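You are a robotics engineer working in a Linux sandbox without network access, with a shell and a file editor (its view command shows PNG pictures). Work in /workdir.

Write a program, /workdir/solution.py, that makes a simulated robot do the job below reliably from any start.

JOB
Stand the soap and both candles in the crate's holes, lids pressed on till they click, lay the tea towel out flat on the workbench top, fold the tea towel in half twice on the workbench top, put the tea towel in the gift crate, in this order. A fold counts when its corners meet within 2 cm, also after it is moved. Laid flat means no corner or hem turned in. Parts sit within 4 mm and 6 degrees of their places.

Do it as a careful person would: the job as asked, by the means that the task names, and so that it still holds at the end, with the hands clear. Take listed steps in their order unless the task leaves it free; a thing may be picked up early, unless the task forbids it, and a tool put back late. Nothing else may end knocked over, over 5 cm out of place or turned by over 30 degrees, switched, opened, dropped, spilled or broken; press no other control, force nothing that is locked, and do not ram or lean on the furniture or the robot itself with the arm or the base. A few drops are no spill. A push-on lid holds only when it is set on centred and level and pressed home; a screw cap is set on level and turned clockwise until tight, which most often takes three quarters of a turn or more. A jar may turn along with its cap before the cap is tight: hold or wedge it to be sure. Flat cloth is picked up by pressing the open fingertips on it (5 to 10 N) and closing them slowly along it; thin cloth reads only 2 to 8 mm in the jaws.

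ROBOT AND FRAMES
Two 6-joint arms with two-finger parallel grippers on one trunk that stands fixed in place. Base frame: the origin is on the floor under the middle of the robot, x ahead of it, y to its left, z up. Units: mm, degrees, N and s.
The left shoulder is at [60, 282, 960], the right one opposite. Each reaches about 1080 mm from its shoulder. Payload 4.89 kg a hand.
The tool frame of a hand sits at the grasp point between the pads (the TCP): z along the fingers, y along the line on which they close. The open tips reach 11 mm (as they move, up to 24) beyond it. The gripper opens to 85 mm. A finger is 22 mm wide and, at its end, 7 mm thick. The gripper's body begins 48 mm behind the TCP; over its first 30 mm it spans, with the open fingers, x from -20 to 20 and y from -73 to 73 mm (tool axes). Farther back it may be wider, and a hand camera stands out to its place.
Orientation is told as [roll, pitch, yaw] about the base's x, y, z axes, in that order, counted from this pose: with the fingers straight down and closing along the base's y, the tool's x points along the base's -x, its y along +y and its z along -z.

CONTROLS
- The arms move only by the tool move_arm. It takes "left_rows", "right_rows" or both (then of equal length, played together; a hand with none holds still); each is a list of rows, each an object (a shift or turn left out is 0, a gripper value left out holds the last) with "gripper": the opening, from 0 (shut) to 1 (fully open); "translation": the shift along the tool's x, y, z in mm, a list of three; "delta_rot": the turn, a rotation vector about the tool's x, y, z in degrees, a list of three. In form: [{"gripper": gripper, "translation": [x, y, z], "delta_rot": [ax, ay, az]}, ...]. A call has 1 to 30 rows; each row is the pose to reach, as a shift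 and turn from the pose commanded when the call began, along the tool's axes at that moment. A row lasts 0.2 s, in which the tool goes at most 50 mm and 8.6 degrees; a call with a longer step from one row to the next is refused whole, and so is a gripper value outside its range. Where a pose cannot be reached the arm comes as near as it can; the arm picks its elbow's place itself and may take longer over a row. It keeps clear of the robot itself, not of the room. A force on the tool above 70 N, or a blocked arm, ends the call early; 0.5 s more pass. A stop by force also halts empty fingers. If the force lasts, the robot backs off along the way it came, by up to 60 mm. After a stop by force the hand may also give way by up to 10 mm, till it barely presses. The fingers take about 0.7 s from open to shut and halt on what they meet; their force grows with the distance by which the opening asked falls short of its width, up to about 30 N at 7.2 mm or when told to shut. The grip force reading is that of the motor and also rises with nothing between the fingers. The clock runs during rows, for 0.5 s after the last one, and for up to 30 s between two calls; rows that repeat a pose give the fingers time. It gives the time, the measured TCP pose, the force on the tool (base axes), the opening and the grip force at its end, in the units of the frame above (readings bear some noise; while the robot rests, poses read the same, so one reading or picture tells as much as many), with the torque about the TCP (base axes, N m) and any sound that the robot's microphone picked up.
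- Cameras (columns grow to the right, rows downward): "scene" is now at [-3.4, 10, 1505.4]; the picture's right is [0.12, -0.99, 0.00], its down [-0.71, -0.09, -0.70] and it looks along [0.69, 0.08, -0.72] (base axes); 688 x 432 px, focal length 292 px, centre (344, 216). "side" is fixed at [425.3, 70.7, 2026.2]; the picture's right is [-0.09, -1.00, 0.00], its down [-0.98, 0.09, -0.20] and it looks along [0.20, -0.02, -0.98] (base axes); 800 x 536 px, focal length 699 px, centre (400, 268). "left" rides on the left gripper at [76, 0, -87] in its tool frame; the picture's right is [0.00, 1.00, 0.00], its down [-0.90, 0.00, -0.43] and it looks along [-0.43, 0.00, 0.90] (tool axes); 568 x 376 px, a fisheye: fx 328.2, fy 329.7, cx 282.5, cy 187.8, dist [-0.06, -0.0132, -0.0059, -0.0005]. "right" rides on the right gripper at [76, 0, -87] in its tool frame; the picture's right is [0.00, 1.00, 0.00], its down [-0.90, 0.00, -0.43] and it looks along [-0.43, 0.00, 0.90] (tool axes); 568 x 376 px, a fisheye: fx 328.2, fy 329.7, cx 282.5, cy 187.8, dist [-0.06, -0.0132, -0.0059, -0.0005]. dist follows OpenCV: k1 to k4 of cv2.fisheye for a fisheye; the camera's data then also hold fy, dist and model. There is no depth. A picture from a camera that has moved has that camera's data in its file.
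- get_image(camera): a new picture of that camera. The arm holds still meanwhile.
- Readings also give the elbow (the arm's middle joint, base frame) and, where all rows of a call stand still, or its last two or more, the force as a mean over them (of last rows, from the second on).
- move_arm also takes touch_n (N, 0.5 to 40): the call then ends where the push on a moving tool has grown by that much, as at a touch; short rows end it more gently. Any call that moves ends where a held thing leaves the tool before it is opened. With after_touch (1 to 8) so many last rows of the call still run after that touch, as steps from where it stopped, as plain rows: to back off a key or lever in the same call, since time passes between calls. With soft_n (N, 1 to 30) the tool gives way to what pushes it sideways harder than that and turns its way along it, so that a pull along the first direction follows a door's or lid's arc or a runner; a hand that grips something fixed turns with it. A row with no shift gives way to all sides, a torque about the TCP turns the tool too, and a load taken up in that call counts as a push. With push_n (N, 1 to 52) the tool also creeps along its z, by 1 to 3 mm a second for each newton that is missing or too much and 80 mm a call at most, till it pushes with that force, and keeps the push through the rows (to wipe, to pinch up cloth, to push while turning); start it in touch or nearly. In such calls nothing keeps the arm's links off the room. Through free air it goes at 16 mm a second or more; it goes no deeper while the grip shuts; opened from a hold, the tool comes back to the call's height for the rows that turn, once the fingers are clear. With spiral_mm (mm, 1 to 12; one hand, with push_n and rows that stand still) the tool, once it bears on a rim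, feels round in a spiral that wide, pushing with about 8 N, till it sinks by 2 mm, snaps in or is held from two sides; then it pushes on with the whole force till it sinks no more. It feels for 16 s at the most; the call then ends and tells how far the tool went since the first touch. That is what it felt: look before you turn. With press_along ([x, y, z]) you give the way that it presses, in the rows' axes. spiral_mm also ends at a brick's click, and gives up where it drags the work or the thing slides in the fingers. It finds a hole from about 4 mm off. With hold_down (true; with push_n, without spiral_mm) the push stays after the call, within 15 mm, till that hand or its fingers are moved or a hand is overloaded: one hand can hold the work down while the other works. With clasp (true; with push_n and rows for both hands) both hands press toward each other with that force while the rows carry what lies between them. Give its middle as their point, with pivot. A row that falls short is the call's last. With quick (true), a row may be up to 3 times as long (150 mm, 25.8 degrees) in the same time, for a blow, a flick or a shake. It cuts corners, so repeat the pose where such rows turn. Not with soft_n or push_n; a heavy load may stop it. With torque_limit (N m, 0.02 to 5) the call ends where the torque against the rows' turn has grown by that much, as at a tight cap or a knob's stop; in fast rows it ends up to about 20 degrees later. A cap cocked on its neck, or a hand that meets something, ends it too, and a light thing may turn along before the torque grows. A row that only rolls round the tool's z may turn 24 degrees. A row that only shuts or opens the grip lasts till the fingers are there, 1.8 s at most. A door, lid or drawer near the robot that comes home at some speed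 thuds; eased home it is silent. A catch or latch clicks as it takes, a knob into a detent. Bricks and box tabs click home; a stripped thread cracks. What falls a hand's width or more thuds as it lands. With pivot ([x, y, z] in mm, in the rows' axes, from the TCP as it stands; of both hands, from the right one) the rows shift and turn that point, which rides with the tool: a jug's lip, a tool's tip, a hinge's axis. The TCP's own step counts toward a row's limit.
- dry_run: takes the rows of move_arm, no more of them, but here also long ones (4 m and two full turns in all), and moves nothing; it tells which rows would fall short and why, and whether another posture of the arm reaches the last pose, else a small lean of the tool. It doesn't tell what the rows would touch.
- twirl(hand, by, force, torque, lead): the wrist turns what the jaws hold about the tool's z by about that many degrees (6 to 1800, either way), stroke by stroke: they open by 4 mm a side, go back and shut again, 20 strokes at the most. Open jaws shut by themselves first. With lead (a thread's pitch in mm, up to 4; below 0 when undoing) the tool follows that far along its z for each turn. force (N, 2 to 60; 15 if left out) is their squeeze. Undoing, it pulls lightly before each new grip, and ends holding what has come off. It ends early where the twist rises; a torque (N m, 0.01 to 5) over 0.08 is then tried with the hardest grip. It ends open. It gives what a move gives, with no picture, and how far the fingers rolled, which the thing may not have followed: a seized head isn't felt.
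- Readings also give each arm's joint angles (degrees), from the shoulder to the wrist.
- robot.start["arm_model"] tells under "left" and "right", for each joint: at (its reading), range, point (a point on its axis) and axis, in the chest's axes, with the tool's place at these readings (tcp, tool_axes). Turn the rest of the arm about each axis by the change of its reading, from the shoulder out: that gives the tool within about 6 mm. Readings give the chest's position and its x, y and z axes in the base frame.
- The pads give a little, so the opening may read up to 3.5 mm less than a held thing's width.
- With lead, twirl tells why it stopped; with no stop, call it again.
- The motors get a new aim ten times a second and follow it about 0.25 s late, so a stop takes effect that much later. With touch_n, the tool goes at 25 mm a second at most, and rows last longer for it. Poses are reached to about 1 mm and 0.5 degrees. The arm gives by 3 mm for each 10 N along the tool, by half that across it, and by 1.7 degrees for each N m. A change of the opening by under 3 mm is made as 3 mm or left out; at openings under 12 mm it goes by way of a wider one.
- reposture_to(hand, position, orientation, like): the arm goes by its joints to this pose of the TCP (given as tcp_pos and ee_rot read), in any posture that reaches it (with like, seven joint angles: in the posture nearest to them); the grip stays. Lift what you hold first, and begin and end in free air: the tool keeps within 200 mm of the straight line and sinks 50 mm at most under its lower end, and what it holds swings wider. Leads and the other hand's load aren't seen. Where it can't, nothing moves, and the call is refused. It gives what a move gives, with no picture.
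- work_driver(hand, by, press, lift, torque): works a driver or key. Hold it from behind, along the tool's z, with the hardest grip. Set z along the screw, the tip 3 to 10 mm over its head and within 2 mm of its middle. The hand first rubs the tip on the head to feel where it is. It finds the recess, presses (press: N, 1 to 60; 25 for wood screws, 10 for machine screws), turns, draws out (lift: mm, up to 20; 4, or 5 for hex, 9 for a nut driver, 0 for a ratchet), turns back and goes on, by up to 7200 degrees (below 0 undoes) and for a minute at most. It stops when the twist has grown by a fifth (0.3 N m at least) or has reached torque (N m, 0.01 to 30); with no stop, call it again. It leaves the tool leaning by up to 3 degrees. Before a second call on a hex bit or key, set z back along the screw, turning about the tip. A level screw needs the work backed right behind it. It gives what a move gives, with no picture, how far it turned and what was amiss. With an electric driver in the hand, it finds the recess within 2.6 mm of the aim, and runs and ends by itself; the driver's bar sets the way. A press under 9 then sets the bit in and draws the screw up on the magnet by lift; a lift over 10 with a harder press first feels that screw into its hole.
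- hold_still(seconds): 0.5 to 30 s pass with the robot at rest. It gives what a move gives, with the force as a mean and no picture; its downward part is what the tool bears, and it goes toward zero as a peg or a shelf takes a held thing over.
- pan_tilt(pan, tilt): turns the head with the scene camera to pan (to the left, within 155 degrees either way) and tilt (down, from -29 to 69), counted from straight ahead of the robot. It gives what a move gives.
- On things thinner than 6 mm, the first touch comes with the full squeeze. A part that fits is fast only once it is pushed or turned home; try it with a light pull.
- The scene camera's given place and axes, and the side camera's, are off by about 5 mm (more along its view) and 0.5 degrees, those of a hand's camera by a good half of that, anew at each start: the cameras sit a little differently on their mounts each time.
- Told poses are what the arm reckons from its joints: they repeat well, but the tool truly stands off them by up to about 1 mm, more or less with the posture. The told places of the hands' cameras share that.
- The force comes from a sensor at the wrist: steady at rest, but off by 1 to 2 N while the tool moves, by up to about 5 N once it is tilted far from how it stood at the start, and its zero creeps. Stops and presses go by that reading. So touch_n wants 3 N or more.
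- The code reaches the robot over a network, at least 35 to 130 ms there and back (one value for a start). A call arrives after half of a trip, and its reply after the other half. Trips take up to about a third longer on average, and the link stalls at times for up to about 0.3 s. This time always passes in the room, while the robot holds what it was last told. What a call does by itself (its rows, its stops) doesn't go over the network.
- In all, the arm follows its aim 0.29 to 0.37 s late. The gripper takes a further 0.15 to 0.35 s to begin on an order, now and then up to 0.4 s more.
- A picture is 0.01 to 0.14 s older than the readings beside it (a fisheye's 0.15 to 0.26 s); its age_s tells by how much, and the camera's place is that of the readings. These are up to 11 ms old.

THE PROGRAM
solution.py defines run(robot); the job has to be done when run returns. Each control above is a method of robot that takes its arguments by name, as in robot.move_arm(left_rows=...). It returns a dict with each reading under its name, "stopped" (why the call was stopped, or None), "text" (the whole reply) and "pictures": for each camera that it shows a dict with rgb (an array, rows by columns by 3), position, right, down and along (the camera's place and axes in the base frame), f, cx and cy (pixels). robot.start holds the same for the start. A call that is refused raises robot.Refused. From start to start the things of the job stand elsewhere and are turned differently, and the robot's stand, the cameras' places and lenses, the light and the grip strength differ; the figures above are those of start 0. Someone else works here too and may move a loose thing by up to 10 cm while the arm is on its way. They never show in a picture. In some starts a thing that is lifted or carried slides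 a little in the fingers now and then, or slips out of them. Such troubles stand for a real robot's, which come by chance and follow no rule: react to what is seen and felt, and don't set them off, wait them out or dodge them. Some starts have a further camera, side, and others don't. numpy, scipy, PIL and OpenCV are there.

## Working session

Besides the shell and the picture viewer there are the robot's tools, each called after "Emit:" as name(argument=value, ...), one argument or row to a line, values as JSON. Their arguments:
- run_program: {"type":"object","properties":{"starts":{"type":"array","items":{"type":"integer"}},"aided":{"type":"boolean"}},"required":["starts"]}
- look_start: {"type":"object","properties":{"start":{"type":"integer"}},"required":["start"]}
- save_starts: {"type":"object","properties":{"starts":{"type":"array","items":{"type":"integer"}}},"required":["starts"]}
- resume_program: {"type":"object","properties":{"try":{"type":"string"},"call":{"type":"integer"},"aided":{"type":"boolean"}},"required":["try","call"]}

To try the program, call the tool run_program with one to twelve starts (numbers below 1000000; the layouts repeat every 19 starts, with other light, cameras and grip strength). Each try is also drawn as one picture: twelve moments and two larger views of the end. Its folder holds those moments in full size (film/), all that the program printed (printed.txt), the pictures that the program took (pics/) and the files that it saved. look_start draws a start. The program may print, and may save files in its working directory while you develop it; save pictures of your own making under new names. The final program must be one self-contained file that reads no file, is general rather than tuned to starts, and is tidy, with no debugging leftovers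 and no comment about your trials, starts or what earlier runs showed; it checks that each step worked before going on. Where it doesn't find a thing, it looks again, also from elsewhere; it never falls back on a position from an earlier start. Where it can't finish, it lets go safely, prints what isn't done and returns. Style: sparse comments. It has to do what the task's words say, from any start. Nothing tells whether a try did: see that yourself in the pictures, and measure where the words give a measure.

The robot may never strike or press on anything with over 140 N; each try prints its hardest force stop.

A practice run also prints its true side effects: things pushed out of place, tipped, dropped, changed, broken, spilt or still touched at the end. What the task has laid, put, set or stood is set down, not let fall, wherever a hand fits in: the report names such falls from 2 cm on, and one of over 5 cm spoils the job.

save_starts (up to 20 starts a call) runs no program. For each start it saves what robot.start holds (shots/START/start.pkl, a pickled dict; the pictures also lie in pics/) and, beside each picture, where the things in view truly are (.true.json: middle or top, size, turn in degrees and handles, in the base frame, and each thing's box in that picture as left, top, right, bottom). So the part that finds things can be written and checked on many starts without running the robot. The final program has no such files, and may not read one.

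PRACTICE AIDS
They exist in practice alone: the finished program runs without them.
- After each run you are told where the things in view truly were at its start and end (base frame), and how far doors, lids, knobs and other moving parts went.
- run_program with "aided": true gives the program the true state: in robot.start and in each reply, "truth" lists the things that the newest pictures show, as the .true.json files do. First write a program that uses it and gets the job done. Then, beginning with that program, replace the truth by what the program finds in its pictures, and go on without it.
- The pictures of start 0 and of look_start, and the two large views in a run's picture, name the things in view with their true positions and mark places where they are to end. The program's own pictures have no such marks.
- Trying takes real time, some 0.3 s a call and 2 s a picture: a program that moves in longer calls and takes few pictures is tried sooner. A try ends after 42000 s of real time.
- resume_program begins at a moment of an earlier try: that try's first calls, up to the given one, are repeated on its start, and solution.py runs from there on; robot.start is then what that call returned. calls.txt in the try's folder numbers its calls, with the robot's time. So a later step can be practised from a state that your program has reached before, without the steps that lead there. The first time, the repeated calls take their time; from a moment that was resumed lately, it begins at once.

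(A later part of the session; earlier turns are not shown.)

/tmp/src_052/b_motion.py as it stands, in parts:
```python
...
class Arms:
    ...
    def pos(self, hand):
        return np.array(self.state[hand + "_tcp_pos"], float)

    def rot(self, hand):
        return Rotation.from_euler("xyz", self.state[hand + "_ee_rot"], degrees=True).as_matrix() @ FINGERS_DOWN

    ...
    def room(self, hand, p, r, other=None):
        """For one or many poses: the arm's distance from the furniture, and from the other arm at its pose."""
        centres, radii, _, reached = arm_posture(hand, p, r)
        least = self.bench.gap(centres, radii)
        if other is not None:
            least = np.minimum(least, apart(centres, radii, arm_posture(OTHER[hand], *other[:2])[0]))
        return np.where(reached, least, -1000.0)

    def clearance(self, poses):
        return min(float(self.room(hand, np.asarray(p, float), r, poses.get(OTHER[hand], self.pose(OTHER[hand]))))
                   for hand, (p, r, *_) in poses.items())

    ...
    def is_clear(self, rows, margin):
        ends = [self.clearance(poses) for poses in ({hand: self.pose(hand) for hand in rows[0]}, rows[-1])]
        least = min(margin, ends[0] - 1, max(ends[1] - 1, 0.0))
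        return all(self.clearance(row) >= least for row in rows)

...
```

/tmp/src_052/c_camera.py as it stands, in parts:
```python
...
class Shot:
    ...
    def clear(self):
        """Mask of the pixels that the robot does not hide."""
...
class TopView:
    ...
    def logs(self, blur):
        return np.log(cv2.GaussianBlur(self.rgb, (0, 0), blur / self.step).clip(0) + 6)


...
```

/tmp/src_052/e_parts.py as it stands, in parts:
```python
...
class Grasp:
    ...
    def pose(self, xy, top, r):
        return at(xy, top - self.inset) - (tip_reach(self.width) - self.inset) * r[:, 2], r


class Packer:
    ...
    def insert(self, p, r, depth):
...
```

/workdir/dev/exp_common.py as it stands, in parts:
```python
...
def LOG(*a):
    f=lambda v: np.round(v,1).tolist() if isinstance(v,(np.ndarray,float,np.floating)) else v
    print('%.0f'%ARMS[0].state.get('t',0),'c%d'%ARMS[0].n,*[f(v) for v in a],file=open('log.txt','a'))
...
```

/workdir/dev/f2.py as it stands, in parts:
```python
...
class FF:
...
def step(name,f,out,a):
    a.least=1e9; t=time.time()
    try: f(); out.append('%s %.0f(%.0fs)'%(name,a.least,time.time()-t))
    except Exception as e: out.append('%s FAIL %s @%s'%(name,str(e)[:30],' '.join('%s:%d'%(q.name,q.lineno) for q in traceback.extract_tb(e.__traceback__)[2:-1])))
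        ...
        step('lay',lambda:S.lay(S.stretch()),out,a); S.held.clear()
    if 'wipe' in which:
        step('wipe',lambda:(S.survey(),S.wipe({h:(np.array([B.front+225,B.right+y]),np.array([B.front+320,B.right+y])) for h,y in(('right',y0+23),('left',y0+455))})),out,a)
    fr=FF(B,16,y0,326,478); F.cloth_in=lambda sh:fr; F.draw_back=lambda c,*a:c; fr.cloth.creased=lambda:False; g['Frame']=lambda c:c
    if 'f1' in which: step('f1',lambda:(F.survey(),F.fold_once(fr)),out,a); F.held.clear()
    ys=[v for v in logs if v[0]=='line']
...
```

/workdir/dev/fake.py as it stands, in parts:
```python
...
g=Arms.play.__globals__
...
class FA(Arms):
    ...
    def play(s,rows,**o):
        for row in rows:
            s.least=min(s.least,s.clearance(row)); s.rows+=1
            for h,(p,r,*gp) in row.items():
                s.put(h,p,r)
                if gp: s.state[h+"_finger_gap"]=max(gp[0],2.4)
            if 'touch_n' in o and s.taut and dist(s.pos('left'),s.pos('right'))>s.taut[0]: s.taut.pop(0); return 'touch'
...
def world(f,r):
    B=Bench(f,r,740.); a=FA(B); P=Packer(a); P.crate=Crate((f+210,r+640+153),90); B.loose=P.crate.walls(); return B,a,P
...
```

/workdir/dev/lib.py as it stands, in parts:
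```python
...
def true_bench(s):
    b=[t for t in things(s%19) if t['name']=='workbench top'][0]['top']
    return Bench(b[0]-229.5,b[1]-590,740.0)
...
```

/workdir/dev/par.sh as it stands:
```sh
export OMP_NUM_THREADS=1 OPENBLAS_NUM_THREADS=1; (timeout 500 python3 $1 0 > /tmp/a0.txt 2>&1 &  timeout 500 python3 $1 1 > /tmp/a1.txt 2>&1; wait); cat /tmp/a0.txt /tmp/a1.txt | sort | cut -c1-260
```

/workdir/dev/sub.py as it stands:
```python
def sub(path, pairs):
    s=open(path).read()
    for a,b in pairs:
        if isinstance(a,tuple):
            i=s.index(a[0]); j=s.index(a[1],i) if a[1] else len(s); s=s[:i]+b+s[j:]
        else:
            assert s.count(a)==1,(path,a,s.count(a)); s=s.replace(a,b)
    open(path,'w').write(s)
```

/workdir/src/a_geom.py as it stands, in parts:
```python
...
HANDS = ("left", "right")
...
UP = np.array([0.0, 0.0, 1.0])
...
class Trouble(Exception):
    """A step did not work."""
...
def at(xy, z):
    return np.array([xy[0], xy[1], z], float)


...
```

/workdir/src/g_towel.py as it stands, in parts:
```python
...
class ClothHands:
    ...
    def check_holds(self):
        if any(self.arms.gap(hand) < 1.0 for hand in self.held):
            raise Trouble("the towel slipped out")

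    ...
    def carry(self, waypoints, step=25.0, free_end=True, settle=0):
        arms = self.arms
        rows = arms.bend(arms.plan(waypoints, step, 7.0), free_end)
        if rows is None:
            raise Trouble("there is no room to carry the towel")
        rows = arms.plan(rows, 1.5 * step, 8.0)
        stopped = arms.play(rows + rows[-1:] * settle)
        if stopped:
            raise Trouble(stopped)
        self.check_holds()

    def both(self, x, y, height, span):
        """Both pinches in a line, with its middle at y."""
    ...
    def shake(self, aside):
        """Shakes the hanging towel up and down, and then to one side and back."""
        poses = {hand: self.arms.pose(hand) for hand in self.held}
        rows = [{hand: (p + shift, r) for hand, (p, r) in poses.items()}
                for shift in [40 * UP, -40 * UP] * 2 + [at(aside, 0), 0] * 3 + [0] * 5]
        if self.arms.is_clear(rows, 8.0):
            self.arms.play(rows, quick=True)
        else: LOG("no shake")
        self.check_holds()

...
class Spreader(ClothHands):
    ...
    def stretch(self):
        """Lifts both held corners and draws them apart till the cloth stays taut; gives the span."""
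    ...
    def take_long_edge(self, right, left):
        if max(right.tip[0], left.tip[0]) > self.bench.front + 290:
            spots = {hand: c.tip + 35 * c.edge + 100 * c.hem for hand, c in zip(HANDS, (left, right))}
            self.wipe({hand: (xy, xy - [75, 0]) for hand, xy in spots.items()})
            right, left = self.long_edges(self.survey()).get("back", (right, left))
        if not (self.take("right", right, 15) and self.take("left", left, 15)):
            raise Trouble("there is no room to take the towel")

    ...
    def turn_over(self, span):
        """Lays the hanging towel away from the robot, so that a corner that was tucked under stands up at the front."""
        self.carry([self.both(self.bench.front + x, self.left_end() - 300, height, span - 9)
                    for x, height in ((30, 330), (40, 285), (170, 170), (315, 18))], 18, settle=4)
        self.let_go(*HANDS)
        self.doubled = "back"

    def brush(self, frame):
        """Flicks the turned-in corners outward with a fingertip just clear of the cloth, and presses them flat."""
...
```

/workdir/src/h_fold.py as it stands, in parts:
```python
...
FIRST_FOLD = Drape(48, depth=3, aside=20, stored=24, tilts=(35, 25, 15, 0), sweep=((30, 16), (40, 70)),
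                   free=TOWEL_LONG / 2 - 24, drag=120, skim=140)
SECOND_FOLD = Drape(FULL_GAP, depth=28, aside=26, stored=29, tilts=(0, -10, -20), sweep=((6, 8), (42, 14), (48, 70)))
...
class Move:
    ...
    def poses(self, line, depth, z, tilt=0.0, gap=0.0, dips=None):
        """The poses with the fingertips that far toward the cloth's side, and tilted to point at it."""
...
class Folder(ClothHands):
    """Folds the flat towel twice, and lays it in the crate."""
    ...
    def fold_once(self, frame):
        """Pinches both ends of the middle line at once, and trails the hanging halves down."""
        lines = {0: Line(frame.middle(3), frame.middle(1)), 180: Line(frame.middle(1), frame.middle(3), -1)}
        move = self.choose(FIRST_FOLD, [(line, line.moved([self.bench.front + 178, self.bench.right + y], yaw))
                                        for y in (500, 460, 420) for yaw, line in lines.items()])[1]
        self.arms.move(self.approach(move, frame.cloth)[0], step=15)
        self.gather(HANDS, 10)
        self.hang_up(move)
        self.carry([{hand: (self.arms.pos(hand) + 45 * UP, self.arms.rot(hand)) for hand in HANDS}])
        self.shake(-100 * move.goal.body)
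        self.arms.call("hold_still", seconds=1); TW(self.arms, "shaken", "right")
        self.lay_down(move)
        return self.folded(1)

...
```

```bash
cd /workdir; python3 - <<'EOF'
import sys; sys.path.insert(0,'dev')
from sub import sub
sub('dev/f2.py',[
("    if 'wipe' in which:","""    if 'over' in which:
        step('edge',lambda:S.take_long_edge(*cs),out,a)
        a.taut=[464,464]
        step('over',lambda:S.turn_over(S.stretch()),out,a); S.held.clear()
        bf=FF(B,16,y0,326,478); bf.blunt=np.full(4,28.); bf.ears=lambda:{0,1,2,3}; g['Frame']=lambda c:c
        n0=len(logs); T0=Trouble.__init__; tr=[]
        Trouble.__init__=lambda s,*m:(tr.append(m),T0(s,*m))[1]
        step('brush',lambda:S.brush(bf),out,a); Trouble.__init__=T0; out.append(str(len(tr)))
    if 'wipe' in which:"""),
("    if 'f1' in which: step","    F.folded=lambda k:FF(B,130,300,168,239)\n    if 'f1' in which: step"),
("('line',\"bring\"" if 0 else '    info=[v','    out.append(str(logs.count(("no shake",))))\n    info=[v'),
])
EOF
STEPS=trail,edge,over,wipe,f1 bash dev/par.sh dev/f2.py
```

```text
 0 568 -530 room 18(0s) trail 29(1s) take 51(0s) trail 29(1s) take 42(0s) survey 78(0s) edge 32(0s) lay 21(1s) edge 32(0s) over 22(1s) brush 11(1s) 0 wipe 16(0s) f1 11(5s) home 18(0s) 0 [(180,(-10,10),(24,25,(-10,20)))]
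 1 518 -380 room 18(1s) trail 20(1s) take 21(0s) trail 27(1s) take 27(1s) survey 11(0s) edge 44(0s) lay 21(1s) edge 44(0s) over 22(1s) brush 13(1s) 0 wipe 16(0s) f1 12(7s) home 18(1s) 0 [(0,(10,-10),(36,35,(20,-10)))]
 2 418 -580 room 17(1s) trail 20(1s) take 36(0s) trail 24(1s) take 29(0s) survey 85(0s) edge 21(0s) lay 21(1s) edge 21(0s) over 21(1s) brush 11(0s) 0 wipe 16(0s) f1 12(5s) home 17(1s) 1 [(180,(-10,10),(36,35,(-10,20)))]
 3 468 -480 room 31(0s) trail 20(1s) take 21(0s) trail 22(1s) take 13(0s) survey 42(0s) edge 22(0s) lay 22(1s) edge 22(0s) over 22(1s) brush 10(0s) 0 wipe 16(0s) f1 11(7s) home 23(0s) 0 [(180,(-10,10),(24,35,(-10,20)))]
 4 518 -480 room 83(0s) trail 20(1s) take 39(0s) trail 27(1s) take 28(0s) survey 43(0s) edge 28(0s) lay 24(1s) edge 28(0s) over 24(1s) brush 11(0s) 0 wipe 16(0s) f1 11(4s) home 17(0s) 0 [(180,(-10,10),(24,35,(-10,20)))]
 5 518 -480 room 33(1s) trail 20(1s) take 39(0s) trail 27(1s) take 28(0s) survey 42(0s) edge 22(0s) lay 22(1s) edge 22(0s) over 22(1s) brush 10(0s) 0 wipe 16(0s) f1 11(4s) home 27(1s) 0 [(180,(-10,10),(24,35,(-10,20)))]
 6 418 -430 room 18(0s) trail 20(1s) take 21(0s) trail 22(1s) take 12(0s) survey 17(0s) edge 47(0s) lay 22(1s) edge 47(0s) over 23(1s) brush 12(0s) 0 wipe 16(0s) f1 24(8s) home 18(0s) 1 [(0,(10,-10),(24,35,(20,-10)))]
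 7 418 -530 room 18(0s) trail 20(1s) take 21(0s) trail 24(1s) take 15(0s) survey 78(0s) edge 37(0s) lay 22(1s) edge 37(0s) over 23(1s) brush 10(0s) 1 wipe 16(0s) f1 11(7s) home 22(0s) 0 [(180,(-10,10),(24,35,(-10,20)))]
 8 518 -480 room 17(0s) trail 20(1s) take 39(0s) trail 27(1s) take 28(0s) survey 42(0s) edge 22(0s) lay 22(1s) edge 22(0s) over 22(1s) brush 10(0s) 0 wipe 16(0s) f1 11(4s) home FAIL the crate cannot be taken hold @slide:23 0 [(180,(-10,10),(24,35,(-10,20)))]
 9 468 -480 room 18(1s) trail 20(1s) take 21(0s) trail 22(1s) take 13(0s) survey 42(0s) edge 22(0s) lay 22(1s) edge 22(0s) over 22(1s) brush 10(0s) 0 wipe 16(0s) f1 11(7s) home 16(1s) 0 [(180,(-10,10),(24,35,(-10,20)))]
10 418 -480 room 84(0s) trail 20(1s) take 21(0s) trail 24(1s) take 14(0s) survey 42(0s) edge 27(0s) lay 24(1s) edge 27(0s) over 24(1s) brush 11(0s) 0 wipe 16(0s) f1 12(9s) home 31(0s) 0 [(0,(10,-10),(36,35,(20,-10)))]
11 468 -380 room 18(0s) trail 20(1s) take 21(0s) trail 27(1s) take 23(1s) survey 7(0s) edge 43(0s) lay 22(1s) edge 43(0s) over 24(1s) brush 12(1s) 0 wipe 11(0s) f1 17(8s) home 13(0s) 1 [(0,(10,-10),(24,35,(20,-10)))]
12 418 -480 room 18(0s) trail 20(1s) take 21(0s) trail 23(1s) take 14(0s) survey 42(0s) edge 22(0s) lay 22(1s) edge 22(0s) over 22(1s) brush 11(0s) 0 wipe 16(0s) f1 12(9s) home 18(0s) 0 [(0,(10,-10),(36,35,(20,-10)))]
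13 418 -380 room 18(0s) trail 20(1s) take 21(0s) trail 23(1s) take 9(0s) survey 12(0s) edge 42(0s) lay 22(1s) edge 42(0s) over 20(1s) brush 11(1s) 0 wipe 10(0s) f1 21(8s) home 18(0s) 1 [(0,(10,-10),(24,35,(20,-10)))]
14 418 -430 room 18(0s) trail 20(1s) take 21(0s) trail 22(1s) take 12(0s) survey 17(0s) edge 47(0s) lay 22(1s) edge 47(0s) over 23(1s) brush 12(0s) 0 wipe 16(0s) f1 24(8s) home 18(0s) 1 [(0,(10,-10),(24,35,(20,-10)))]
15 468 -480 room 18(1s) trail 20(1s) take 21(0s) trail 22(1s) take 13(0s) survey 42(0s) edge 22(0s) lay 22(1s) edge 22(0s) over 22(1s) brush 10(0s) 0 wipe 16(0s) f1 11(7s) home 16(1s) 0 [(180,(-10,10),(24,35,(-10,20)))]
16 568 -480 room 83(0s) trail 20(1s) take 53(0s) trail 27(1s) take 50(0s) survey 43(0s) edge 28(0s) lay 24(1s) edge 28(0s) over 25(1s) brush 11(0s) 0 wipe 16(0s) f1 11(5s) home 23(0s) 0 [(180,(-10,10),(24,25,(-10,20)))]
17 468 -530 room 18(0s) trail 20(1s) take 39(0s) trail 24(1s) take 29(0s) survey 78(0s) edge 35(0s) lay 22(1s) edge 35(0s) over 22(1s) brush 11(0s) 0 wipe 16(0s) f1 11(5s) home 19(1s) 0 [(180,(-10,10),(24,35,(-10,20)))]
18 418 -530 room 52(1s) trail 20(1s) take 21(0s) trail 24(1s) take 15(0s) survey 78(0s) edge 37(0s) lay 22(1s) edge 37(0s) over 23(1s) brush 10(0s) 1 wipe 16(0s) f1 11(7s) home 37(1s) 0 [(180,(-10,10),(24,35,(-10,20)))]
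```

```bash
cd /workdir/dev; export PYTHONPATH=.:$PYTHONPATH; cat > /tmp/e5.py <<'EOF'
from sub import sub
sub('../src/g_towel.py',[(('        rows = [{hand: (p + shift, r)','        self.check_holds()\n\n    def put_down'),
'''        for share in (1.0, 0.7, 0.4):
            rows = [{hand: (p + shift, r) for hand, (p, r) in poses.items()}
                    for shift in [40 * UP, -40 * UP] * 2 + [share * at(aside, 0), 0] * 3 + [0] * 5]
            if self.arms.is_clear(rows, 8.0):
                self.arms.play(rows, quick=True)
                break
            LOG("no shake")
''')])
sub('../src/a_geom.py',[('1150.0','1400.0')])
EOF
python3 /tmp/e5.py; cd ..; STEPS=f1,f2,turn,crate,out bash dev/par.sh dev/f2.py | cut -c1-170; bash dev/full.sh
```

```text
 0 568 -530 room 18(0s) f1 11(5s) f2 20(2s) turn 41(0s) crate 18(13s) out 17(1s) home 18(0s) 0 [(180,(-10,10),(24,25,(-10,20))),(90,(0,0),(0,-10,(0,0))),(([0.,-50.]),),(9
 1 518 -380 room 18(0s) f1 12(6s) f2 20(2s) turn 41(0s) crate 18(3s) out 18(1s) home 18(1s) 0 [(0,(10,-10),(36,35,(20,-10))),(90,(0,0),(0,-10,(0,0))),(([0.,0.]),),(90,(0,
 2 418 -580 room 17(0s) f1 12(5s) f2 20(2s) turn 41(0s) crate 18(2s) out 18(1s) home 17(1s) 3 [(180,(-10,10),(36,35,(-10,20))),(90,(0,10),(0,-10,(0,10))),(([0.,0.]),),(90
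 3 468 -480 room 31(0s) f1 11(6s) f2 20(2s) turn 41(0s) crate 20(2s) out 21(1s) home 31(0s) 0 [(180,(-10,10),(24,35,(-10,20))),(90,(0,0),(0,-10,(0,0))),(([0.,0.]),),(90,(
 4 518 -480 room 83(0s) f1 11(4s) f2 20(2s) turn 41(0s) crate 20(13s) out 20(1s) home 21(0s) 0 [(180,(-10,10),(24,35,(-10,20))),(90,(0,0),(0,-10,(0,0))),(([0.,-50.]),),(9
 5 518 -480 room 33(1s) f1 11(4s) f2 20(2s) turn 41(0s) crate 20(2s) out 28(1s) home 33(1s) 0 [(180,(-10,10),(24,35,(-10,20))),(90,(0,0),(0,-10,(0,0))),(([0.,0.]),),(90,(
 6 418 -430 room 18(0s) f1 24(8s) f2 20(2s) turn 41(0s) crate 18(7s) out 17(1s) home 18(0s) 3 [(0,(10,-10),(24,35,(20,-10))),(90,(0,0),(0,-10,(0,0))),(([0.,0.]),),(90,(0,
 7 418 -530 room 18(0s) f1 11(6s) f2 20(2s) turn 41(0s) crate 18(6s) out 17(1s) home 18(0s) 0 [(180,(-10,10),(24,35,(-10,20))),(90,(0,10),(0,-10,(0,10))),(([0.,0.]),),(90
 8 518 -480 room 17(0s) f1 11(4s) f2 20(2s) turn 41(0s) crate 18(9s) out 17(1s) home 17(0s) 0 [(180,(-10,10),(24,35,(-10,20))),(90,(0,0),(0,-10,(0,0))),(([0.,0.]),),(90,(
 9 468 -480 room 18(1s) f1 11(6s) f2 20(2s) turn 41(0s) crate 18(2s) out 18(1s) home 18(1s) 0 [(180,(-10,10),(24,35,(-10,20))),(90,(0,0),(0,-10,(0,0))),(([0.,0.]),),(90,(
10 418 -480 room 84(0s) f1 12(8s) f2 20(2s) turn 41(0s) crate 20(2s) out 20(1s) home 31(0s) 0 [(0,(10,-10),(36,35,(20,-10))),(90,(0,0),(0,-10,(0,0))),(([0.,0.]),),(90,(0,
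11 468 -380 room 18(0s) f1 17(7s) f2 18(2s) turn 41(0s) crate 18(14s) out 17(1s) home 18(0s) 3 [(0,(10,-10),(24,35,(20,-10))),(90,(0,0),(0,-10,(0,0))),(([0.,-50.]),),(90,
12 418 -480 room 18(0s) f1 12(8s) f2 20(2s) turn 41(0s) crate 18(5s) out 17(1s) home 18(0s) 0 [(0,(10,-10),(36,35,(20,-10))),(90,(0,0),(0,-10,(0,0))),(([0.,0.]),),(90,(0,
13 418 -380 room 18(0s) f1 23(8s) f2 16(2s) turn 37(0s) crate 17(2s) out 18(1s) home 18(0s) 3 [(0,(10,-10),(24,35,(20,-10))),(90,(0,0),(0,-10,(0,0))),(([0.,0.]),),(90,(0,
14 418 -430 room 18(0s) f1 24(7s) f2 20(2s) turn 41(0s) crate 18(7s) out 17(1s) home 18(0s) 3 [(0,(10,-10),(24,35,(20,-10))),(90,(0,0),(0,-10,(0,0))),(([0.,0.]),),(90,(0,
15 468 -480 room 18(1s) f1 11(6s) f2 20(2s) turn 41(0s) crate 18(2s) out 18(1s) home 18(1s) 0 [(180,(-10,10),(24,35,(-10,20))),(90,(0,0),(0,-10,(0,0))),(([0.,0.]),),(90,(
16 568 -480 room 83(0s) f1 11(5s) f2 20(2s) turn 41(0s) crate 20(2s) out 28(1s) home 31(0s) 0 [(180,(-10,10),(24,25,(-10,20))),(90,(0,0),(0,-10,(0,0))),(([0.,0.]),),(90,(
17 468 -530 room 18(0s) f1 11(5s) f2 20(2s) turn 41(0s) crate 18(2s) out 18(1s) home 18(0s) 0 [(180,(-10,10),(24,35,(-10,20))),(90,(0,0),(0,-10,(0,0))),(([0.,0.]),),(90,(
18 418 -530 room 52(1s) f1 11(6s) f2 20(2s) turn 41(0s) crate 20(2s) out 18(1s) home 51(1s) 0 [(180,(-10,10),(24,35,(-10,20))),(90,(0,10),(0,-10,(0,10))),(([0.,0.]),),(90
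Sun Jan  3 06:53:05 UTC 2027
```

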